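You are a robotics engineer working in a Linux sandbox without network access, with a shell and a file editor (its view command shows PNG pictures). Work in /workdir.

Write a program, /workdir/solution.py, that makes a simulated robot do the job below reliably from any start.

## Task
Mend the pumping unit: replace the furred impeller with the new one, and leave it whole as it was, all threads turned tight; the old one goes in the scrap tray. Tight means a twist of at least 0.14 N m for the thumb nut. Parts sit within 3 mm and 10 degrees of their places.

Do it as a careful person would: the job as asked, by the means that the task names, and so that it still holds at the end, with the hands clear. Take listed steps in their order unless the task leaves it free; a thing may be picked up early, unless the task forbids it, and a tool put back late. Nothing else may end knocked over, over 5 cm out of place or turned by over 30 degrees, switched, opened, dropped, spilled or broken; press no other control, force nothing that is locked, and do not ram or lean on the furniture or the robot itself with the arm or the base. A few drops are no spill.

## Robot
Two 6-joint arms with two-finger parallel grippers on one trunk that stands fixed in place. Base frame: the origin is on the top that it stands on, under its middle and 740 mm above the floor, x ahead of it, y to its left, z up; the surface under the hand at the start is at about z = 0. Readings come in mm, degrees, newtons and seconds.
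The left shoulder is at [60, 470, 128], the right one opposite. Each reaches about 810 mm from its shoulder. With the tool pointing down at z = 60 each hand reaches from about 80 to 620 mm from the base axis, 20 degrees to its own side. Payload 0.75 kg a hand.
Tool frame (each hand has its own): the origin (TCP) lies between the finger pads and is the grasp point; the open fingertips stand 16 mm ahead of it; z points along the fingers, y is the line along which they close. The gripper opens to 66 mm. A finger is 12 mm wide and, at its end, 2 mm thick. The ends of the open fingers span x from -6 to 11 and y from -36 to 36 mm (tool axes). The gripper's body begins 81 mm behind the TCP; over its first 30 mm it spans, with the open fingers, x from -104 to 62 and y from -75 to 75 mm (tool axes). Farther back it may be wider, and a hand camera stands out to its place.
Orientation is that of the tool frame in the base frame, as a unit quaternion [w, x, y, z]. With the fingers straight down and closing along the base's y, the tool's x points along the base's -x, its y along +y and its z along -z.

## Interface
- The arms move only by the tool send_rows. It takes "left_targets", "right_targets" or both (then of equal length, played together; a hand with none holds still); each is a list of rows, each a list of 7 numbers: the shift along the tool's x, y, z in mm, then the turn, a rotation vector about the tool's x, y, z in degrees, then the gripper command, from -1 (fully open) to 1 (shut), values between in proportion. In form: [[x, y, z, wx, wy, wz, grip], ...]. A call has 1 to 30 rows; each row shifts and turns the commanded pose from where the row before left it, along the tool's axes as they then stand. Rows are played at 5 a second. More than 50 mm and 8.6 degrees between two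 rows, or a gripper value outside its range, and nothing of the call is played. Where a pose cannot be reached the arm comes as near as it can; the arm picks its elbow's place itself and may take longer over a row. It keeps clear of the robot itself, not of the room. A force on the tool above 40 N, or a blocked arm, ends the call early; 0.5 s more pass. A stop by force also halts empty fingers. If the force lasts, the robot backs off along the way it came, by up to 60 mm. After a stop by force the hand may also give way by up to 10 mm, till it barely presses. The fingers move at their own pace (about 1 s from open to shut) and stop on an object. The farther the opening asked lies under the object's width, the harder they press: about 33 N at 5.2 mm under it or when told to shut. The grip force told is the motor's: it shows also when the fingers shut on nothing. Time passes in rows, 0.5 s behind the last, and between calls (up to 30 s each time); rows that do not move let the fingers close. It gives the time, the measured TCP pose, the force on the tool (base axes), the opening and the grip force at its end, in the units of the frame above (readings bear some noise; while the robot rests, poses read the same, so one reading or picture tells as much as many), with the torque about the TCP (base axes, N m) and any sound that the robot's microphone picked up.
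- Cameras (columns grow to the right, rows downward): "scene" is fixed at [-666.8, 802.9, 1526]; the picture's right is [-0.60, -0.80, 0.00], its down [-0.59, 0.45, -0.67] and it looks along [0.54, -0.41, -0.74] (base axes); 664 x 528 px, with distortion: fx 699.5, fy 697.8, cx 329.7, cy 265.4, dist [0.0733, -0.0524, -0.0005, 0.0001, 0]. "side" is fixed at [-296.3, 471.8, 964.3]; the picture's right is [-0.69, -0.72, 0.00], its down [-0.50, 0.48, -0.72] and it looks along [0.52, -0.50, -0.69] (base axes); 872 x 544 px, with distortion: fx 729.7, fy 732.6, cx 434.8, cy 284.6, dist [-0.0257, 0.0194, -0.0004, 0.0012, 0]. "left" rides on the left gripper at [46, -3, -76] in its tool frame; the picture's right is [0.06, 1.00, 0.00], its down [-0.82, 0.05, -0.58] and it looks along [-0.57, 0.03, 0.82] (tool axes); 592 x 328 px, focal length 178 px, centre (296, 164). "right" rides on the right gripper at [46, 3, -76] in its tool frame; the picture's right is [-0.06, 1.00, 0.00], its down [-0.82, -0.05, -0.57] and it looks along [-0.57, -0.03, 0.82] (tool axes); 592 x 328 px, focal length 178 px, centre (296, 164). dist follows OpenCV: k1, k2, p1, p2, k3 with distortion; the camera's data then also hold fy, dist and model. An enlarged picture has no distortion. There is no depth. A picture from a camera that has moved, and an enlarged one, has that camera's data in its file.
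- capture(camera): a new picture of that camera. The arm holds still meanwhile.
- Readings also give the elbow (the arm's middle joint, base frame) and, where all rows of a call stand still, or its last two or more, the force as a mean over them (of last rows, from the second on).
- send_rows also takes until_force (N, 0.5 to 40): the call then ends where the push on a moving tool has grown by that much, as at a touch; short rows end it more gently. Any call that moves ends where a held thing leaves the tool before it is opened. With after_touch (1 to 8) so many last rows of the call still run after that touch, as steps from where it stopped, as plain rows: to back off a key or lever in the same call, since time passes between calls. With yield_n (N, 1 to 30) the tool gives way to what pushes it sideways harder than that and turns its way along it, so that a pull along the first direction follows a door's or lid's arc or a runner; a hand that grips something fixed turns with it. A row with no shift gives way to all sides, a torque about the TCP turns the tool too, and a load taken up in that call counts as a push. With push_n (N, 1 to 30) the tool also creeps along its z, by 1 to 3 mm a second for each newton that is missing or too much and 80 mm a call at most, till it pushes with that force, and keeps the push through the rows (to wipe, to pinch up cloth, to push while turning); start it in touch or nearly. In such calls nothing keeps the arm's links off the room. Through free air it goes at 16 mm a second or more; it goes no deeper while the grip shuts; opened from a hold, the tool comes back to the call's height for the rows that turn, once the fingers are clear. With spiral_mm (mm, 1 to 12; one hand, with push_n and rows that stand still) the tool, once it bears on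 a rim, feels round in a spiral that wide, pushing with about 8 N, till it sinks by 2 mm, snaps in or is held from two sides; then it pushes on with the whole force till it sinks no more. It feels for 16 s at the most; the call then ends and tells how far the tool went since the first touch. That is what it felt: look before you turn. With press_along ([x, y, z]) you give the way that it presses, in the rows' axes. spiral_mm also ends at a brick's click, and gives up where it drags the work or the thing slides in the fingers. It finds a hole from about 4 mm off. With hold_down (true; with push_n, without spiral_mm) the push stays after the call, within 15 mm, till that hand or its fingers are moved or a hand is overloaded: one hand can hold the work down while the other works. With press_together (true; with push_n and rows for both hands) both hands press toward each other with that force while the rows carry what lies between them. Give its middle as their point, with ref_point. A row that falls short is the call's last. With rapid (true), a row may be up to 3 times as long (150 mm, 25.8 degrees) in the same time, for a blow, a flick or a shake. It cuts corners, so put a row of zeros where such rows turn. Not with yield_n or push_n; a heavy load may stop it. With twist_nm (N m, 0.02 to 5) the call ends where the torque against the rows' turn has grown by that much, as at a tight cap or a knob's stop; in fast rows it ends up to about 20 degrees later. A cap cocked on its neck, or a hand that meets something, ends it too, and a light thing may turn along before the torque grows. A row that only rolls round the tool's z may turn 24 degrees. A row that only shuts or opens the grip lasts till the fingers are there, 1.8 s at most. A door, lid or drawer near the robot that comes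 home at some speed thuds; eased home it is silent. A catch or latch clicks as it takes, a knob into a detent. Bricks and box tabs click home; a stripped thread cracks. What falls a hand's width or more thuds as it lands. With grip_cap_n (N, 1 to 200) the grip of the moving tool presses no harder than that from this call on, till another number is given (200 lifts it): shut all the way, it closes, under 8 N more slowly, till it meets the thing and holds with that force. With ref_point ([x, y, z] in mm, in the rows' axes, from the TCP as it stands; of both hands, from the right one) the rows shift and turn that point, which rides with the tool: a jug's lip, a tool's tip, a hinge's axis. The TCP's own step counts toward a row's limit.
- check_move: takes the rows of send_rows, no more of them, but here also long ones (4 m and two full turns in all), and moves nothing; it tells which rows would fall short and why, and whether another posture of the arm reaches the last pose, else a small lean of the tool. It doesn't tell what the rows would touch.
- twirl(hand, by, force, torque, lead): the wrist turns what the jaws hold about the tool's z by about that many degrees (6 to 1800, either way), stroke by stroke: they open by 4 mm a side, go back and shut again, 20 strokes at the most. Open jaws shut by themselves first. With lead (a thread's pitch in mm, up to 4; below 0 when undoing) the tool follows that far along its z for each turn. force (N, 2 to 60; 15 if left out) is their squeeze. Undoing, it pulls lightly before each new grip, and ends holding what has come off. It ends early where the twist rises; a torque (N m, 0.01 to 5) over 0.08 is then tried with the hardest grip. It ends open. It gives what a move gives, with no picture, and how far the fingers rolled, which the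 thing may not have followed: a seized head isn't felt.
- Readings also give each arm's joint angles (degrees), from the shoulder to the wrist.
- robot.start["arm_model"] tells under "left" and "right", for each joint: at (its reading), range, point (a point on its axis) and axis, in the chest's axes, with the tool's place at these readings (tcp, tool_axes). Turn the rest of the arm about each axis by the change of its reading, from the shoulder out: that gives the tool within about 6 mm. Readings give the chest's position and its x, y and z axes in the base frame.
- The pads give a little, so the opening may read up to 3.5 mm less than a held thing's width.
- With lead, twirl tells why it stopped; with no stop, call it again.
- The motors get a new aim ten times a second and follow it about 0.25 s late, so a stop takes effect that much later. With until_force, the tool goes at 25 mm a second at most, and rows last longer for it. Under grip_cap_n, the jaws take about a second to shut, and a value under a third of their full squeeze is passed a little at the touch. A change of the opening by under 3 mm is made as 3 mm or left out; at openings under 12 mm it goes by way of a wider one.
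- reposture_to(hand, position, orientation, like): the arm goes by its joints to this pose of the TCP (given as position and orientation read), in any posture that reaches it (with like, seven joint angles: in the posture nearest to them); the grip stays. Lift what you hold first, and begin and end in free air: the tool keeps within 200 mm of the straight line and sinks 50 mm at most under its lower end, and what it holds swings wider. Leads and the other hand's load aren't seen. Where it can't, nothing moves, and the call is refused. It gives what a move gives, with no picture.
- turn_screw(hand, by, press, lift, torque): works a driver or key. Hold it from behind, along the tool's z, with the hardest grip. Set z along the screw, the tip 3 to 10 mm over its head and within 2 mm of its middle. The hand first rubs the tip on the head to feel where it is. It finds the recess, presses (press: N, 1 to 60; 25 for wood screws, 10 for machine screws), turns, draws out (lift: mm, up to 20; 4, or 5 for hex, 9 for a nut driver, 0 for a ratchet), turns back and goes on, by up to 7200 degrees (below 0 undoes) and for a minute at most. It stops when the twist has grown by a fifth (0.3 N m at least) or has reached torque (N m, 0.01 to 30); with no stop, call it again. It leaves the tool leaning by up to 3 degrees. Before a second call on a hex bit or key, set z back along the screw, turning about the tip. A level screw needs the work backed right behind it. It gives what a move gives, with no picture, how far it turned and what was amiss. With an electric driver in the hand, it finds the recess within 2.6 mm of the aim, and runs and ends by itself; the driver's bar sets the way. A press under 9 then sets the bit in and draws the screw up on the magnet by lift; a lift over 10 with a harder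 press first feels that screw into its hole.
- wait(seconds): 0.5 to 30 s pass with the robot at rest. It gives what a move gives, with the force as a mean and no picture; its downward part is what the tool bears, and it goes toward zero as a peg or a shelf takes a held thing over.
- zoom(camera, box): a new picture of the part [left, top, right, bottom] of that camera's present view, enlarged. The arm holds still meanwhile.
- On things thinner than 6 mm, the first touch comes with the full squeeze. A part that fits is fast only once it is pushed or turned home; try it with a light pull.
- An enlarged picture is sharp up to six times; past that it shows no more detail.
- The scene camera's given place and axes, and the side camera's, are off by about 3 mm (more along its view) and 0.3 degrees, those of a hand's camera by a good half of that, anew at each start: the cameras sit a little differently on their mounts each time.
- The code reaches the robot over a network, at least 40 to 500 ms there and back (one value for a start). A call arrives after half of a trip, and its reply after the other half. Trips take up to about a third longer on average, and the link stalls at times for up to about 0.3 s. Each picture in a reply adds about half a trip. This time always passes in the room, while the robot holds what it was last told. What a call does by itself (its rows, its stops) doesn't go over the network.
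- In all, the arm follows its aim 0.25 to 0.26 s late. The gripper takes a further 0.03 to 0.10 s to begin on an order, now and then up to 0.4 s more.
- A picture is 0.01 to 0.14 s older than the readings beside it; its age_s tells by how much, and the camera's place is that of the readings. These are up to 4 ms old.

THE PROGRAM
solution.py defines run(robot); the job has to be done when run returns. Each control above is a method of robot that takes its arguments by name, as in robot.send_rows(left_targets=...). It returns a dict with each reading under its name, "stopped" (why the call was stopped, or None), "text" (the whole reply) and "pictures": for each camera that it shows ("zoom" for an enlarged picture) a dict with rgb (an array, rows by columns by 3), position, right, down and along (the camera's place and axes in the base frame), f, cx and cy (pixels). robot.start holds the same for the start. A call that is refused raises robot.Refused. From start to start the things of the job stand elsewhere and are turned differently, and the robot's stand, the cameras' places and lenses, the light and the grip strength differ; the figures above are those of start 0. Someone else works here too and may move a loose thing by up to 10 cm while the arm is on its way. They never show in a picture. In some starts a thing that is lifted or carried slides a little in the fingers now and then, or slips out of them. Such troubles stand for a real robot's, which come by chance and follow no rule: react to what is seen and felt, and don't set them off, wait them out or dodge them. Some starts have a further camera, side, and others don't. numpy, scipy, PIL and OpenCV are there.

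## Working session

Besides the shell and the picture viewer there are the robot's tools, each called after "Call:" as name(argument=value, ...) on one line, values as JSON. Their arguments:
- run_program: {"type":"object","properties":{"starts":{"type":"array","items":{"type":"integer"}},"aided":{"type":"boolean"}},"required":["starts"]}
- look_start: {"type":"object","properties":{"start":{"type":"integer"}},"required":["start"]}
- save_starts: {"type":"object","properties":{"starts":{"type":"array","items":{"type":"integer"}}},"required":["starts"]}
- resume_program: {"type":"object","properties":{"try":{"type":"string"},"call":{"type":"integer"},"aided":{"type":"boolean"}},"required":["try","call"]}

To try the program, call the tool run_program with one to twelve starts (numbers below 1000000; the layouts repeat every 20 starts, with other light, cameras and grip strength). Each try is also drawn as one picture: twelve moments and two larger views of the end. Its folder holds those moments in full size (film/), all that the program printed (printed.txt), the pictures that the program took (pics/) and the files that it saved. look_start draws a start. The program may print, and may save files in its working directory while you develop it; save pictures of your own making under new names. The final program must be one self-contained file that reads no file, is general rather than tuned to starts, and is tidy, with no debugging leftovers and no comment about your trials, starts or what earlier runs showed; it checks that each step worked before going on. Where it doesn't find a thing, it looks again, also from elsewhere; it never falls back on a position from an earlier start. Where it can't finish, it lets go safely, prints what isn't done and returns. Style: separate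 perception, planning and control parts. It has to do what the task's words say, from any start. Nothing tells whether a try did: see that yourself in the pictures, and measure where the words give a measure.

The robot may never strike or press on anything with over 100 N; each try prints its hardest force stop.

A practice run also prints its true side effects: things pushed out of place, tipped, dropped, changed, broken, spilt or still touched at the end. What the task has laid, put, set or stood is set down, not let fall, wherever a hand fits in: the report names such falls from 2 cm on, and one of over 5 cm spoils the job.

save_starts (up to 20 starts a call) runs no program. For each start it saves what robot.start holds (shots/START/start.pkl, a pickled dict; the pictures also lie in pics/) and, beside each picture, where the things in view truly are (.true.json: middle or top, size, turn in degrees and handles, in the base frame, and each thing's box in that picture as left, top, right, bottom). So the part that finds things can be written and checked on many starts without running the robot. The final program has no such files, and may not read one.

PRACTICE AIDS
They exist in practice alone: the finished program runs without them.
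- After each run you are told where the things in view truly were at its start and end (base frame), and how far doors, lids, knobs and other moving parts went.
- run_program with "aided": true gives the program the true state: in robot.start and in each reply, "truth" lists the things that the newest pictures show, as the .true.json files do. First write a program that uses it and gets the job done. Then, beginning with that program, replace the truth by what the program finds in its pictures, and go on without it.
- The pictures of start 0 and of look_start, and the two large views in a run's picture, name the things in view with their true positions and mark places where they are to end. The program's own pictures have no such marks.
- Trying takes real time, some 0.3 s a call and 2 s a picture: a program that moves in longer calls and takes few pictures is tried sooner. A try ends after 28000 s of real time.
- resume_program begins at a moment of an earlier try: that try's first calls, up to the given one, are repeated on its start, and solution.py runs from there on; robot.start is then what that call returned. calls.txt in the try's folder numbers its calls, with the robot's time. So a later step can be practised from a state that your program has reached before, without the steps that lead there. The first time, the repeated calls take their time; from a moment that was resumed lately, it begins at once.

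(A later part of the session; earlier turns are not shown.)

View /workdir/pics/m.png

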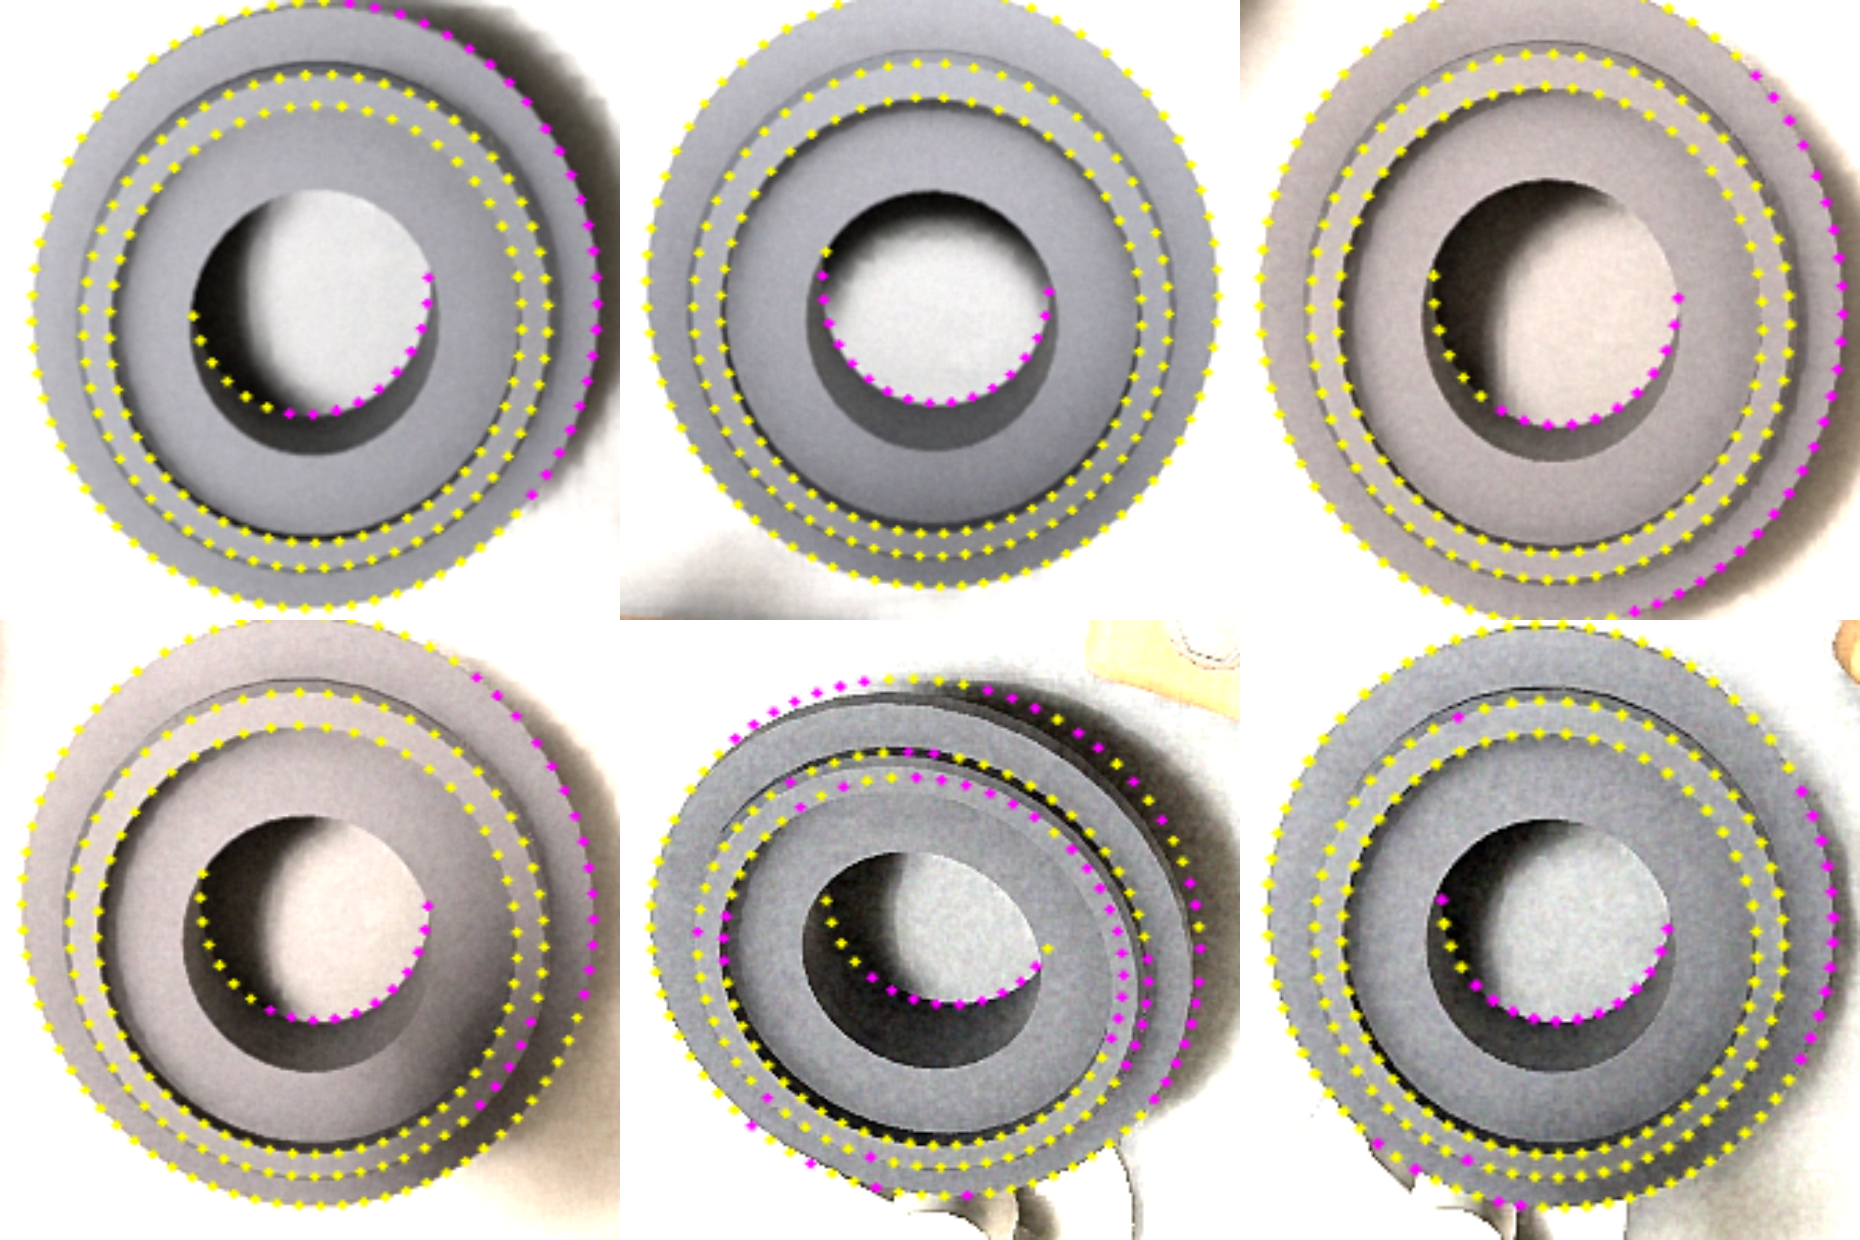

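```bash
cd /workdir && wc -l src/* && cat dev/build.sh && cat src/a_geometry.py src/b_edges.py
```

```text
  234 src/a_geometry.py
  330 src/b_edges.py
  247 src/c_models.py
  207 src/d_finding.py
  232 src/e_planning.py
  225 src/f_control.py
  579 src/g_job.py
 2054 total
#!/bin/bash
cd /workdir; cat src/*.py > solution.py; [ "$1" = dev ] && cat dev/hooks.py $2 >> solution.py; python3 -m py_compile solution.py && wc -l solution.py
"""Replaces the furred impeller of the pumping unit.

The arm nearer to the pump takes off the strainer, the inlet cover, the thumb nut and the old
impeller, and builds the pump up again with the new impeller. The other arm fetches and carries
what lies too far away. The hands' cameras measure the pump, the parts and the arms' own errors.
"""

import copy
import itertools
from dataclasses import dataclass
from functools import partial
from typing import Callable

import cv2
import numpy as np
from scipy import ndimage
from scipy.optimize import least_squares
from scipy.spatial import cKDTree
from scipy.spatial.transform import Rotation


# ----------------------------------------------------------------------------
# Geometry (mm, degrees, newtons; a pose is a 4 x 4 matrix)
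# ----------------------------------------------------------------------------

UP = np.array([0.0, 0.0, 1.0])


def rotation(vector):
    return cv2.Rodrigues(np.radians(np.asarray(vector, float)))[0]


def rotation_vector(matrix):
    return Rotation.from_matrix(matrix[:3, :3]).as_rotvec(degrees=True)


def make_pose(position=(0, 0, 0), matrix=None):
    pose = np.eye(4)
    pose[:3, 3] = position
    if matrix is not None:
        pose[:3, :3] = matrix
    return pose


def pose_from_axes(position, axes):
    return make_pose(position, Rotation.from_matrix(np.array(axes, float).T).as_matrix())


def upright(position, yaw=0.0):
    return make_pose(position, rotation(UP * yaw))


def pointing_down(position, yaw=0.0):
    return make_pose(position, rotation(UP * yaw) @ np.diag([-1.0, 1.0, -1.0]))


def shifted(pose, shift):
    return make_pose(pose[:3, 3] + shift, pose[:3, :3])


def at_height(pose, height):
    return shifted(pose, UP * (height - pose[2, 3]))


def turned(pose, vector):
    """The pose turned about its own origin by a rotation vector in base axes."""
    return make_pose(pose[:3, 3], rotation(vector) @ pose[:3, :3])


def leaned_toward(pose, goal, share):
    """The pose with its origin and its z axis this share of the way to the goal's."""
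    axis = np.cross(pose[:3, 2], goal[:3, 2])
    tilt = axis / (np.linalg.norm(axis) + 1e-9) * angle_between(pose[:3, 2], goal[:3, 2])
    return turned(shifted(pose, (goal[:3, 3] - pose[:3, 3]) * share), tilt * share)


def nudged(pose, change, pivot=0.0):
    """The pose shifted along its own axes, and turned about its point at the height `pivot`."""
    turn = rotation(change[3:])
    return pose @ make_pose(np.add(change[:3], pivot * (UP - turn[:, 2])), turn)


def inverse(pose):
    return make_pose(-pose[:3, :3].T @ pose[:3, 3], pose[:3, :3].T)


def transform(pose, points):
    return np.asarray(points, float) @ pose[:3, :3].T + pose[:3, 3]


def difference(goal, pose):
    """Shift and turn, in base axes, that take pose to goal."""
    return np.r_[goal[:3, 3] - pose[:3, 3], rotation_vector(goal[:3, :3] @ pose[:3, :3].T)]


def yaw_of(pose):
    """Yaw of an upright part or of a tool that points down."""
    return np.degrees(np.arctan2(-pose[0, 1], pose[1, 1]))


def angle_between(one, other):
    return np.degrees(np.arctan2(np.linalg.norm(np.cross(one, other)), one @ other))


def tilt_of(part):
    return angle_between(part[:3, 2], UP)


def lean_of(tool):
    return angle_between(tool[:3, 2], -UP)


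def straightened(tool):
    return tool if lean_of(tool) < 10 else leaned_toward(tool, pointing_down(tool[:3, 3]), 1.0)


def backed_off(tool, distance):
    return shifted(tool, -distance * tool[:3, 2])


def wrap(angle, period=360.0):
    return (angle + period / 2) % period - period / 2


def heading(angle):
    return np.array([np.cos(np.radians(angle)), np.sin(np.radians(angle)), 0.0])


def bearing(start, end):
    return np.degrees(np.arctan2(end[1] - start[1], end[0] - start[0]))


def level_distance(points, point):
    return np.linalg.norm(np.asarray(points)[..., :2] - point[:2], axis=-1)


def steps_within(span, step):
    return np.arange(-int(span / step), int(span / step) + 1) * step


def level_grid(xs, ys):
    return np.stack(np.meshgrid(xs, ys, [0.0], indexing="ij"), -1)[:, :, 0]


class Kinematics:
    """One arm: waist, shoulder, elbow, forearm roll, wrist pitch, wrist roll.

    In both arms the waist counts anticlockwise and the wrist roll clockwise, seen from above.
    """

    JOINTS = [0, 1, 3, 4, 5, 6]

    def __init__(self, model, chest):
        self.tool = chest @ pose_from_axes(model["tcp"], model["tool_axes"])
        self.points = transform(chest, model["point"])[self.JOINTS]
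        axes = np.array(model["axis"], float)[self.JOINTS] @ chest[:3, :3].T
        self.signs = np.sign([axes[0] @ UP, 1, 1, 1, 1, axes[5] @ self.tool[:3, 2]])
        self.axes = axes * (self.signs / np.linalg.norm(axes, axis=1))[:, None]
        self.zero = self.joints_from(model["at"])
        self.range = np.sort(np.array(model["range"], float)[self.JOINTS] * self.signs[:, None])
        self.shoulder, elbow, wrist = self.points[[1, 2, 4]]
        upper_arm, forearm = elbow - self.shoulder, wrist - elbow
        self.hand_length = np.linalg.norm(self.tool[:3, 3] - wrist)
        self.stretch = np.linalg.norm(upper_arm) + np.linalg.norm(forearm)
        self.straight_elbow = self.zero[2] - angle_between(upper_arm, forearm)

    def joints_from(self, readings):
        return np.array(readings, float)[self.JOINTS] * self.signs

    def corrected(self, shift, offsets=0.0):
        """The same arm, standing elsewhere by `shift`, with joints that read less by `offsets`."""
        other = copy.copy(self)
        other.zero, other.tool = self.zero - offsets, shifted(self.tool, shift)
        other.points, other.shoulder = self.points + shift, self.shoulder + shift
        return other

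    def chain(self, joints):
        """The tool's pose, and a point on each joint's axis and its direction."""
        link, points, axes = np.eye(4), [], []
        for point, axis, angle in zip(self.points, self.axes, joints - self.zero):
            points.append(transform(link, point))
            axes.append(link[:3, :3] @ axis)
            turn = rotation(axis * angle)
            link = link @ make_pose(point - turn @ point, turn)
        return link @ self.tool, np.array(points), np.array(axes)

    def forward(self, joints):
        return self.chain(joints)[0]

    def jacobian(self, joints):
        """Tool shift (mm) and turn (degrees) for each degree of each joint."""
        pose, points, axes = self.chain(joints)
        return np.vstack([np.radians(np.cross(axes, pose[:3, 3] - points).T), axes.T])

    def solve(self, pose, seed):
        joints = np.array(seed, float)
        for _ in range(40):
            error = difference(pose, self.forward(joints))
            if np.abs(error).max() < 1e-3:
                break
            step = np.linalg.lstsq(self.jacobian(joints), error, rcond=1e-6)[0]
            joints += step / max(1.0, np.abs(step[:5]).max() / 20)
            joints[2] = max(joints[2], self.straight_elbow + 3)
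        return np.r_[joints[:5], wrap(joints[5])]

    def reaching(self, pose):
        """The joints, elbow up, for a tool that points about down; None if there are none."""
        if self.spare_reach(pose) < 3:
            return None
        waist = self.outward_yaw(pose[:3, 3])
        joints = self.solve(pose, [waist, 10, 90, 0, 80, wrap(waist - yaw_of(pose))])
        inside = np.all((joints > self.range[:, 0] + 8) & (joints < self.range[:, 1] - 8))
        return joints if inside and np.abs(difference(pose, self.forward(joints))).max() < 0.1 else None

    def wrist(self, pose):
        return pose[:3, 3] - pose[:3, 2] * self.hand_length

    def spare_reach(self, pose):
        return self.stretch - np.linalg.norm(self.wrist(pose) - self.shoulder)

    def outward_yaw(self, point):
        """The tool's yaw above this point with the wrist not rolled."""
        return bearing(self.shoulder, point)

    def within_reach(self, pose, spare=10.0):
        """The pose, with the tool leaning outward if it is too far away otherwise."""
        outward = (pose[:3, 3] - self.shoulder) * [1, 1, 0]
        axis = np.cross(outward, UP) / np.linalg.norm(outward)
        for _ in range(90):
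            missing = spare - self.spare_reach(pose)
            if missing < 0.05:
                break
            pose = turned(pose, axis * min(1.0, missing / 3.5))
        return pose


# ----------------------------------------------------------------------------
# Perception: pictures, and models fitted to the edges in them
# ----------------------------------------------------------------------------

LIGHT, WARM, GREEN, BRASS = np.eye(4)
YELLOW = WARM + 2 * GREEN


def camera_pose(picture):
    return pose_from_axes(picture["position"], [picture["right"], picture["down"], picture["along"]])


class View:
    """A picture with the pose of its camera, white-balanced on `grey` or else on the table in it."""

    def __init__(self, picture, pose=None, grey=None):
        self.pose = camera_pose(picture) if pose is None else pose
        self.focal = np.array([picture["f"], picture.get("fy", picture["f"])], float)
        self.centre = np.array([picture["cx"], picture["cy"]], float) - 0.5
        self.lens = picture.get("dist")
        self.raw = picture["rgb"]
        self.size = np.array(self.raw.shape[1::-1])
        self.blocked = np.zeros(self.raw.shape[:2], np.uint8)
        rgb = cv2.GaussianBlur(self.raw.astype(np.float32), (0, 0), 0.7) + 2
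        self.grey = self.grey_of(rgb) if grey is None else grey
        red, green, blue = cv2.split(rgb / self.grey)
        light = (red + green + blue) / 3
        self.layers = cv2.merge([light, red - blue, green - (red + blue) / 2, 2 * (green - blue) / (light + 10)])

    @staticmethod
    def grey_of(rgb):
        pixels = rgb[::3, ::3].reshape(-1, 3)
        level = pixels.mean(1)
        tint = np.log(pixels / level[:, None])
        grey = np.zeros(3)
        for spread in (0.3, 0.2, 0.1):
            near = np.abs(tint - grey).max(1) < spread
            if near.sum() < 50:
                break
            near &= level >= np.percentile(level[near], 90) * 0.55
            grey = np.median(tint[near], axis=0)
        return np.exp(grey).astype(np.float32)

    @property
    def eye(self):
        return self.pose[:3, 3]

    def project(self, points):
        local = (np.asarray(points, float) - self.eye) @ self.pose[:3, :3]
        flat = local[..., :2] / np.maximum(local[..., 2:], 1e-3)
        if self.lens is not None:
            k1, k2, p1, p2, k3 = self.lens
            x, y = np.moveaxis(np.clip(flat, -1.2, 1.2), -1, 0)
            r2 = x * x + y * y
            gain = 1 + k1 * r2 + k2 * r2**2 + k3 * r2**3
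            flat = np.stack([x * gain + 2 * p1 * x * y + p2 * (r2 + 2 * x * x),
                             y * gain + p1 * (r2 + 2 * y * y) + 2 * p2 * x * y], -1)
        return flat * self.focal + self.centre

    def sample(self, pixels):
        """The layers at a 2-D array of pixels; NaN where the picture doesn't show them."""
        grid = np.clip(pixels, -9, 9999).astype(np.float32)
        values = cv2.remap(self.layers, grid, None, cv2.INTER_LINEAR, borderMode=cv2.BORDER_REPLICATE)
        blocked = cv2.remap(self.blocked, grid, None, cv2.INTER_NEAREST, borderValue=1)
        values[blocked > 0] = np.nan
        return values

    def shades(self, points):
        """Log brightness and the tints at a 2-D array of points in the room."""
        values = self.sample(self.project(points))
        light = values[..., :1] + 10
        return np.concatenate([np.log(light), values[..., 1:3] / light, values[..., 3:]], -1)

    def box_around(self, points, margin):
        """The part of the picture to enlarge for these points, with a margin in mm."""
        pixels = self.project(points)
        room = margin * self.focal[0] / np.linalg.norm(points - self.eye, axis=1).min()
        half = np.maximum(np.ptp(pixels, axis=0) / 2 + room, self.size / 12)
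        half = np.minimum(half, self.size / 2)
        middle = np.clip((pixels.min(0) + pixels.max(0)) / 2, half, self.size - half)
        return [int(value) for value in (*(middle - half), *(middle + half))]

    def block(self, points, margin=0.0):
        """Marks the convex hull of these points as hidden."""
        hull = cv2.convexHull(np.clip(self.project(points), -9999, 9999).astype(np.int32))
        cv2.fillConvexPoly(self.blocked, hull, 1)
        cv2.polylines(self.blocked, [hull], True, 1, max(1, int(2 * margin * self.focal[0])))


class Edges:
    """Points on a model's edges. Seen from above, the inner side is left of `along`.

    `layer` names what is higher on the inner side; with `either`, it may also be lower.
    The true edge strays from the points by up to `rough` mm.
    """

    def __init__(self, points, along, layer, either=False, rough=0.3):
        self.points = np.asarray(points, float)
        self.along = np.broadcast_to(along, self.points.shape)
        self.layer = np.broadcast_to(layer, (len(self), len(LIGHT)))
        self.either = np.broadcast_to(either, len(self))
        self.rough = np.broadcast_to(rough, len(self))

    def __len__(self):
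        return len(self.points)

    def __getitem__(self, keep):
        return Edges(*(field[keep] for field in vars(self).values()))

    def __add__(self, other):
        return Edges(*map(np.concatenate, zip(vars(self).values(), vars(other).values())))

    def sight_radius(self, eye, height):
        """How far from the z axis each line of sight passes this height; 0 if it ends above it."""
        share = (height - eye[2]) / (self.points[:, 2] - eye[2])
        crossing = eye[:2] + (self.points[:, :2] - eye[:2]) * share[:, None]
        return np.where(share < 1, np.linalg.norm(crossing, axis=1), 0.0)

    def behind(self, eye, *discs):
        """Without the points that these discs (radius, height) about the z axis hide."""
        hidden = [(self.points[:, 2] < height) & (self.sight_radius(eye, height) < radius) for radius, height in discs]
        return self[~np.any(hidden, axis=0)]

    def through(self, eye, radius, height):
        """Without the points that lie under this round opening and aren't seen through it."""
        return self[self.sight_radius(eye, height) < radius]


def joined(edges):
    return sum(edges[1:], edges[0])


def circle(radius, height, layer, count=48, centre=(0, 0), **traits):
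    angles = np.arange(count) * 2 * np.pi / count
    cos, sin, zero = np.cos(angles), np.sin(angles), np.zeros(count)
    points = np.c_[centre[0] + radius * cos, centre[1] + radius * sin, zero + height]
    return Edges(points, np.c_[-sin, cos, zero], layer, **traits)


def line(start, end, layer, count=12):
    start, end = np.array(start, float), np.array(end, float)
    points = start + (end - start) * ((np.arange(count) + 0.5) / count)[:, None]
    return Edges(points, (end - start) / np.linalg.norm(end - start), layer)


def facing(edges, eye):
    """For the points of an upright wall: by what sine it faces the eye."""
    sight = eye - edges.points
    return np.sum(np.cross(edges.along, UP) * sight, 1) / np.linalg.norm(sight, axis=1)


def cylinder(radius, bottom, top, eye, layer, count=48, **traits):
    """The outline of an upright cylinder: its foot where its wall is seen, else its top."""
    edges = circle(radius, top, layer, count, **traits)
    edges.points[facing(edges, eye) > 0, 2] = bottom
    return edges


def rectangle(half_x, half_y, height, layer, inset, spacing):
    corners = np.array([[1, -1], [1, 1], [-1, 1], [-1, -1]]) * [half_x, half_y]
    sides = []
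    for start, end in zip(corners, np.roll(corners, -1, 0)):
        length = np.linalg.norm(end - start)
        cut = (end - start) / length * inset
        sides.append(line([*(start + cut), height], [*(end - cut), height], layer, int(length / spacing)))
    return joined(sides)


def strikes(points, ways, drums):
    """Whether the rays from these points run into one of the drums (bore, radius, bottom, top)."""
    def radii(spans):
        return np.linalg.norm(points[:, :2] + ways[:, :2] * spans[..., None], axis=-1)

    nearest = -np.sum(points[:, :2] * ways[:, :2], 1) / np.sum(ways[:, :2] ** 2, 1)
    struck = np.zeros(len(points), bool)
    for bore, radius, bottom, top in drums:
        ends = np.sort((np.array([[bottom + 0.05], [top - 0.05]]) - points[:, 2]) / ways[:, 2], 0).clip(0)
        struck |= (ends[1] > 0) & (radii(np.clip(nearest, *ends)) < radius - 0.05) & (radii(ends).max(0) > bore + 0.05)
    return struck


def thinned(edges, eye, spacing):
    """Without the points that the eye sees about on top of earlier ones."""
    sights = edges.points - eye
    across = sights * (eye @ eye / (sights @ eye))[:, None]
    crowded = cKDTree(across).query_pairs(spacing, output_type="ndarray")
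    keep = np.ones(len(edges), bool)
    for first, second in crowded[np.argsort(crowded[:, 0])].tolist():
        keep[second] &= not keep[first]
    return edges[keep]


def drum_edges(drums, colour, rough, eye):
    """The outline and the rims of a stack of drums, seen from any side."""
    spacing, level, edges = max(radius for _, radius, _, _ in drums) / 12, np.linalg.norm(eye[:2]), []
    for bore, radius, bottom, top in drums:
        rims = [(radius, bottom), (radius, top)] + [(bore, z) for z in (bottom, top) if bore and z in (drums[0][2], drums[-1][3])]
        own = [circle(size, z, colour, int(6 * size / spacing)) for size, z in rims]
        for side in (1, -1) if level > radius else ():
            foot = radius * heading(bearing((0, 0), eye) + side * np.degrees(np.arccos(radius / level)))
            own.append(line(foot + UP * bottom, foot + UP * top, colour, int((top - bottom) / spacing * level / np.linalg.norm(eye))))
        own = joined(own)
        outward = np.cross(own.along, eye - own.points) * (own.points - UP * (bottom + top) / 2)
        own.along = own.along * np.sign(outward.sum(1))[:, None]
        edges.append(own[~strikes(own.points, eye - own.points, drums)])
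    edges = joined(edges)
    inner = strikes(edges.points, edges.points - eye, [(0, *drum[1:]) for drum in drums])
    edges = Edges(edges.points, edges.along, np.where(inner[:, None], LIGHT, colour), inner, rough)
    return thinned(edges[np.argsort(inner, kind="stable")], eye, 0.6 * spacing)


def edges_in(view, model, pose):
    """A model is a function of the eye's place in its frame that gives the edges to be seen."""
    return model(transform(inverse(pose), view.eye))


def match_edges(view, pose, edges, reach):
    """Seeks each edge within `reach` mm of where the pose puts it.

    Returns the places found, the edges' normals in the picture, and their contrast.
    """
    points = transform(pose, edges.points)
    pixels = view.project(points)
    along = view.project(points + edges.along @ pose[:3, :3].T * 0.1) - pixels
    normals = np.c_[-along[:, 1], along[:, 0]] / (np.linalg.norm(along, axis=1)[:, None] + 1e-9)
    spans = np.maximum(2.0, reach * view.focal[0] / np.linalg.norm(points - view.eye, axis=1))
    widest = int(np.ceil(spans.max()))
    steps = np.arange(-widest - 3, widest + 4)
    values = view.sample(pixels[:, None] + normals[:, None] * steps[:, None])
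    light = values[..., 0]
    slopes = values[:, :-4] + values[:, 1:-3] - values[:, 3:-1] - values[:, 4:]
    slopes[..., :3] /= (light[:, :-4] + light[:, 4:] + 20)[..., None]
    slope = np.einsum("nsk,nk->ns", slopes * [1, 1, 1, 0.25], edges.layer)
    slope = np.nan_to_num(np.where(edges.either[:, None], np.abs(slope), slope), nan=np.inf)
    before, here, after = slope[:, :-2], slope[:, 1:-1], slope[:, 2:]
    offsets = steps[3:-3]
    peak = np.isfinite(here) & (here >= before) & (here > after) & (np.abs(offsets) <= spans[:, None])
    score = np.where(peak, np.sqrt(np.clip(here, 0, 1)), 0) * np.exp(-((offsets / spans[:, None]) ** 2))
    pick = np.arange(len(edges)), score.argmax(1)
    found = score[pick] > 0
    before, here, after = (np.where(found, side[pick], fill) for side, fill in ((before, 0), (here, 1), (after, 0)))
    offset = offsets[pick[1]] + 0.5 * (before - after) / (before - 2 * here + after)
    shown = np.isfinite(light[:, widest + 3])
    contrast = np.where(shown, np.where(found, here, 0), np.nan)
    return pixels + normals * offset[:, None], normals, contrast


@dataclass
class Fit:
    """A model's pose as fitted; `share` is the part of its edges in view that were found."""

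    pose: np.ndarray
    share: float = 0.0
    count: int = 0
    strength: float = 0.0  # the count, with faint edges counting less

    @property
    def good(self):
        return self.share >= 0.55 and self.count >= 20


def best_fit(fits):
    return max(fits, key=lambda fit: fit.count * fit.share)


def fit_model(view, model, guess, slack, reaches, pivot=0.0, faint=0.03):
    """Fits a model, seeking its edges within each of `reaches` in turn.

    `slack` tells how far the guess may be off along and about its axes, at the height `pivot`.
    """
    moved, slack = np.zeros(6), np.asarray(slack, float)
    pose_at = partial(nudged, guess, pivot=pivot)
    for reach in reaches:
        edges = edges_in(view, model, pose_at(moved))
        if len(edges) < 8:
            return Fit(guess)
        places, normals, contrast = match_edges(view, pose_at(moved), edges, reach)
        shown = np.isfinite(contrast).sum()
        found = np.nan_to_num(contrast) > faint
        if found.sum() < 8:
            return Fit(guess)
        points, places, normals = edges.points[found], places[found], normals[found]
        trust = np.minimum(1.0, contrast[found] / (4 * faint))
        per_mm = view.focal[0] / np.linalg.norm(transform(guess, points) - view.eye, axis=1)
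        rough = edges.rough[found]
        scatter = np.maximum(0.5, (0.2 * reach + rough - 0.3) * per_mm)

        def misses(change):
            return np.sum((view.project(transform(pose_at(change), points)) - places) * normals, 1) / scatter

        for _ in range(5):
            miss = misses(moved)
            slopes = np.array([misses(moved + step) - miss for step in np.eye(6) * 0.01]).T / 0.01
            weights = trust / (1 + miss**2) ** 2
            curvature = slopes.T @ (slopes * weights[:, None]) + np.diag(slack**-2)
            moved = moved - np.linalg.solve(curvature, slopes.T @ (weights * miss) + moved / slack**2)
    met = np.abs(misses(moved) * scatter) < np.maximum(1.2, rough * per_mm)
    return Fit(pose_at(moved), met.sum() / shown, met.sum(), trust @ met)


def pose_scores(view, edges, poses, reach):
    """How well each pose parts the inner side of these level edges from the outer, up to 1."""
    inward = np.cross(UP, edges.along) * reach
    probes = np.concatenate([edges.points + inward * share for share in (1, 0.4, -0.4, -1)])
    scores = []
    for some in np.array_split(np.asarray(poses), len(poses) // 2000 + 1):
        points = probes @ some[:, :3, :3].transpose(0, 2, 1) + some[:, None, :3, 3]
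        shades = view.shades(points).reshape(len(some), 4, len(edges), -1)
        steps = np.einsum("psnk,nk->psn", shades[:, :2] - shades[:, :1:-1], edges.layer) / 0.3
        steps = np.where(edges.either, np.abs(steps) / 2, steps)
        scores.append(np.nan_to_num(np.clip(steps, -1, 1), nan=0.15).mean((1, 2)))
    return np.concatenate(scores)


def best_poses(view, model, guess, changes, reach, pivot=0.0, count=1):
    """Of these changes to the guess, the ones that suit the picture best."""
    edges = edges_in(view, model, guess)
    poses = [nudged(guess, change, pivot) for change in changes]
    scores = pose_scores(view, edges[:: len(edges) // 80 + 1], poses, reach)
    return [poses[index] for index in np.argsort(-scores)[:count]]


def measure(view, model, guess, slack, reach, pivot=0.0):
    """Searches round the guess in steps of about `reach` mm, and fits the model there."""
    shifts = itertools.product(*(steps_within(2 * span, reach * gain) for span, gain in zip(slack, (0.8, 0.8, 2.0))))
    starts = best_poses(view, model, guess, [(*shift, 0, 0, 0) for shift in shifts], reach, count=3)
    reaches = np.geomspace(1.5 * reach, 0.7, 4)
    return best_fit(fit_model(view, model, start, slack, reaches, pivot) for start in (guess, *starts))
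```

```bash
cd /workdir && cat src/c_models.py
```

```text
# ----------------------------------------------------------------------------
# Perception: the shapes of the fingers, the pump and the loose things
# ----------------------------------------------------------------------------

FINGERTIP = 16.0
FULL_OPENING = 66.0
PUMP_TOP = 170.0
RIM_HEIGHT = 158.3
LEAFLET_FACE = make_pose(UP * 132, rotation([60, 0, 0]))
LEAFLET_SLAB = (210, 152, 0, 0)


def finger_corners(opening, side):
    """A finger's outline as its camera sees it, from the far edge round to the near one."""
    far, near, outer = np.array([[-1.1, 0, FINGERTIP], [8.75, 0, FINGERTIP], [8.85, 1, FINGERTIP]])
    corners = np.array([far + [-17.6, 4.4, -40], far, near, outer, outer + [10, 8, -40]])
    return (corners + [0, opening / 2, 0]) * [1, side, 1]


def finger_bulk(opening, side):
    root = np.array([[-25, 3, -70], [-25, 90, -70], [24, 60, -40], [22, 15, -35]])
    return np.vstack([finger_corners(opening, side), (root + [0, opening / 2, 0]) * [1, side, 1]])


def finger_points(opening):
    """Points all over the ends of both fingers."""
    back = np.array([0, 3, 7, 12, 18, 26, 35, 45])[:, None]
    points = [[-1.1, 0, 0] + back * [-0.44, 0, -1], [8.85, 0, 0] + back * [0.25, 0, -1], [3.8, 0, 0] + back * [0, 0, -1]]
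    points = np.vstack(points + [inner + [0, 2, 0] + back * [0, 0.2, 0] for inner in points]) + [0, opening / 2, FINGERTIP]
    return np.vstack([points, points * [1, -1, 1]])


def finger_edges(opening, eye):
    edges = []
    for side in (1, -1):
        far_root, far, near, outer, root = finger_corners(opening, side)
        spans = [(far + (far_root - far) * 0.4, far), (far, near), (outer, outer + (root - outer) * 0.5)]
        edges += [line(*span[::-side], -LIGHT, 14) for span in spans]
    return joined(edges)


def raised(model, height, eye):
    edges = model(eye - UP * height)
    edges.points[:, 2] += height
    return edges


def board_edges(eye):
    outline = rectangle(65.25, 95.0, 17.7, WARM, 8, 5)
    outline.points[facing(outline, eye) > 0, 2] = 7.0
    bolts = [circle(6.6, 20.1, -WARM, 10, (x, y)) for x in (-50.25, 50.25) for y in (-82.2, 82.2)]
    return joined([outline, *bolts]).behind(eye, (38, 162), (49, 134), (53, 95), (53, 55))


def whole_pump_edges(eye):
    return board_edges(eye).behind(eye, (45, 188)) + raised(strainer_edges, 134, eye)


def open_pump_edges(eye):
    flange = cylinder(46.15, 131.2, 134, eye, -WARM, 60).behind(eye, (38, 158), (38, 149), (38, 140))
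    mouth, chamfer = circle(32, RIM_HEIGHT, -LIGHT, 60), circle(31, RIM_HEIGHT - 1, -LIGHT, 60)
    rim = circle(36.05, RIM_HEIGHT, LIGHT, 60, either=True)
    return joined([board_edges(eye), flange, rim, mouth[facing(mouth, eye) > 0], chamfer[facing(chamfer, eye) < 0]])


def strainer_edges(eye):
    plate = circle(42.4, 54, GREEN, 72)
    return plate[facing(plate, eye) < -0.05] + circle(16.6, 68.7, LIGHT, 24, either=True)


def cover_edges(eye):
    flange = cylinder(36, 4.4, 8.4, eye, -LIGHT, 72).behind(eye, (22, 24))
    return flange + circle(21.1, 24.5, LIGHT, 24, either=True) + circle(15.9, 24.5, LIGHT, 24, either=True)


def nut_edges(eye):
    outline = cylinder(11.3, 1.8, 12, eye, BRASS, 72, rough=0.6)
    return outline[np.abs(facing(outline, eye)) > 0.02] + circle(2.85, 13.3, LIGHT, 24, either=True)


def impeller_edges(colour, eye):
    disc = cylinder(26, 1, 2.7, eye, colour, 72).behind(eye, (10, 20))
    return disc + circle(9, 20.15, LIGHT, 24, either=True)


def key_edges(eye):
    """What shows how an impeller is turned: its square hole and its vanes."""
    outline = np.c_[[11, 16.9, 24.3, 25.4, 17.5, 11], [-1.4, -2, -6.2, -4.15, 0.35, 1.05], np.full(6, 10.6)]
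    vanes = [transform(upright((0, 0, 0), yaw), outline) for yaw in range(0, 360, 90)]
    sides = [line(vane[index], vane[index + 1], LIGHT, 4) for vane in vanes for index in (0, 1, 3, 4)]
    return joined(sides).behind(eye, (10, 20), (10, 15)) + rectangle(3.27, 3.27, 21, -LIGHT, 0.9, 0.9)


def leaflet_edges():
    """The card, its brown panel with the green disc, and the largest green picture."""
    panel = rectangle(69, 48, 0, WARM - LIGHT, 12, 20)
    panel.points += [130, -88, 0]
    discs = circle(31, 0, GREEN, 10, (130, -86)) + circle(21, 0, GREEN, 6, (-22, -46))
    return rectangle(*LEAFLET_SLAB[:2], 0, LIGHT, 15, 50) + panel + discs


def tray_edges(eye):
    return rectangle(60, 75, 25.5, -GREEN, 15, 5)


@dataclass(eq=False)
class Thing:
    """A loose thing. Its frame lies in the middle of its underside."""

    name: str
    model: Callable
    colour: np.ndarray  # the layer in which it stands out from the table
    radius: float
    rim: float  # the height at which it is that wide
    height: float
    blur: float  # how far from its outline it is compared with the table
    pose: np.ndarray = None
    lost: bool = False  # it fell from its pose

    @property
    def place(self):
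        return self.pose[:3, 3]

    @property
    def lies_about(self):
        return self.pose is not None and self.place[2] < 30

    def middle(self, pose):
        return transform(pose, UP * self.height / 2)

    def bulk(self, pose):
        """Points round the thing when it is in this pose."""
        return transform(pose, np.vstack([circle(self.radius, z, LIGHT, 16).points for z in (0, self.height)]))

    def slabs(self):
        """The room that it takes: half length, half width, rounding and height."""
        return [(0, 0, self.radius, self.height)]


@dataclass(eq=False)
class Tray(Thing):
    floor: float = 4.0

    def slabs(self):
        return [(60, 75, 0, self.height)]

    def holds(self, part):
        inside = transform(inverse(self.pose), part.middle(part.pose)) - UP * part.height / 2
        return np.all(np.abs(inside) < [60 - part.radius / 2, 75 - part.radius / 2, 15])


@dataclass(eq=False)
class Part(Thing):
    """A part of the pump. Heights on the pump are those of its underside."""

    width: float = 0.0  # where it is gripped
    tips: float = 0.0  # the fingertips' height on it
    ahead: float = 3.8  # where its axis lies along the tool's x
    squeeze: float = 200.0
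    seat: float = 0.0  # at home
    entry: float = 0.0  # it gets below this without a push if it is in line
    mouth: float = 0.0  # it is clear of the pump above this
    keyed: bool = False
    furred: bool = False
    streaked: bool = False  # on its top, which is like its underside otherwise
    drums: tuple = ()  # its body: bore, radius, bottom and top of each
    sites: tuple = ()  # where else it can be pinched: how far off its axis, the height and the width
    rests: tuple = (0, 90, 180)  # the tilts in which it can lie on the table
    topples: float = 180.0  # let go at a greater tilt, it falls on its side rather than upright

    @property
    def rough(self):
        return 0.55 + self.radius / 80

    def flipped(self, pose):
        """The pose with top and underside changed round, and the widest drum where it was."""
        _, _, bottom, top = max(self.drums, key=lambda drum: drum[1])
        return nudged(pose, [0, 0, 0, 180, 0, 0], (bottom + top) / 2)

    def body_edges(self, eye):
        return drum_edges(self.drums, self.colour, self.rough, eye)

    def body_outline(self, eye):
        edges = self.body_edges(eye)
        return edges[~edges.either]

    @property
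    def gape(self):
        return self.width + 13

    @property
    def headroom(self):
        """How far over its grasp the hand waits."""
        return self.height - self.tips + 22

    @property
    def is_home(self):
        return abs(self.place[2] - self.seat) < 2.2 and tilt_of(self.pose) < 5

    def solids(self):
        """Its drums, and the one that an impeller's vanes sweep."""
        return self.drums + ((0, 26, 0, 10.6),) * self.keyed

    def lowest(self, pose):
        cos, sin = pose[2, 2], np.linalg.norm(pose[:2, 2])
        return pose[2, 3] + min(z * cos - radius * sin for _, radius, *heights in self.drums for z in heights)

    def lying(self, turn, spot):
        """Its pose when it is turned by this matrix and lies on the spot."""
        pose = make_pose(matrix=turn)
        return shifted(pose, spot - np.r_[self.middle(pose)[:2], self.lowest(pose)])

    def pinches(self):
        """All ways to grip it: the tool's pose in its frame, how deep the fingers go, and the width."""
        for (offset, height, width), spin in itertools.product(self.sites, range(0, 360, 15)):
            site = pointing_down(UP * height + heading(spin + 90) * offset, spin)
            for lean, depth in itertools.product(range(-180, 180, 5), (2, 6)):
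                yield nudged(site, [0, 0, 0, 0, lean, 0]) @ make_pose([-3.8, 0, depth - FINGERTIP]), depth, width

    def grasp(self, yaw, lean=0.0, pose=None):
        """The tool's pose that grips the part, leaning about the line on which the fingers close."""
        height = self.tips + 6 * abs(np.sin(np.radians(lean)))
        tips = pointing_down(transform(self.pose if pose is None else pose, UP * height), yaw)
        return tips @ make_pose(matrix=rotation([0, lean, 0])) @ make_pose([-self.ahead, 0, -FINGERTIP])


def make_things():
    def impeller(name, colour, furred):
        return Part(name, partial(impeller_edges, colour), colour, 26, 3, 21, 5,
                    width=17.3, tips=14, seat=142, entry=157, mouth=175, keyed=True, furred=furred,
                    drums=((0, 26, 0, 2.8), (0, 9, 2.8, 20.4)), sites=((0, 16, 17.3), (0, 1.5, 52)), rests=(0, 140, 180))

    strainer = Part("strainer", strainer_edges, GREEN, 43, 45, 68.7, 15,
                    width=33, tips=57.5, squeeze=25, seat=134, entry=145, mouth=179,
                    drums=((39.5, 42.4, 0, 53.7), (0, 40, 51, 53.6), (0, 16.6, 53.7, 68.2)),
                    sites=((0, 61, 33), (41, 12, 3), (-41, 12, 3)), topples=30)
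    cover = Part("inlet cover", cover_edges, -LIGHT, 36, 7, 24.5, 10,
                 width=41.3, tips=12, squeeze=25, seat=154, entry=156.5, mouth=163,
                 drums=((15.9, 31.5, 0, 4.4), (15.9, 36, 4.4, 8.4), (15.9, 21.1, 8.4, 24.5)),
                 sites=((0, 17, 41.3), (26, 5, 20), (-26, 5, 20)), rests=(0, 133, 180))
    nut = Part("thumb nut", nut_edges, BRASS, 11, 9, 13, 4,
               width=20.7, tips=3.5, ahead=0.5, seat=163, entry=171, mouth=175, streaked=True,
               drums=((2.85, 11, 0.2, 12.8),), sites=((0, 3.5, 20.7), (0, 6.5, 20.7), (0, 9.5, 20.7)), topples=40)
    tray = Tray("scrap tray", tray_edges, -GREEN, 68, 20, 25, 24)
    return strainer, cover, nut, impeller("furred impeller", YELLOW, True), impeller("new impeller", LIGHT, False), tray
```

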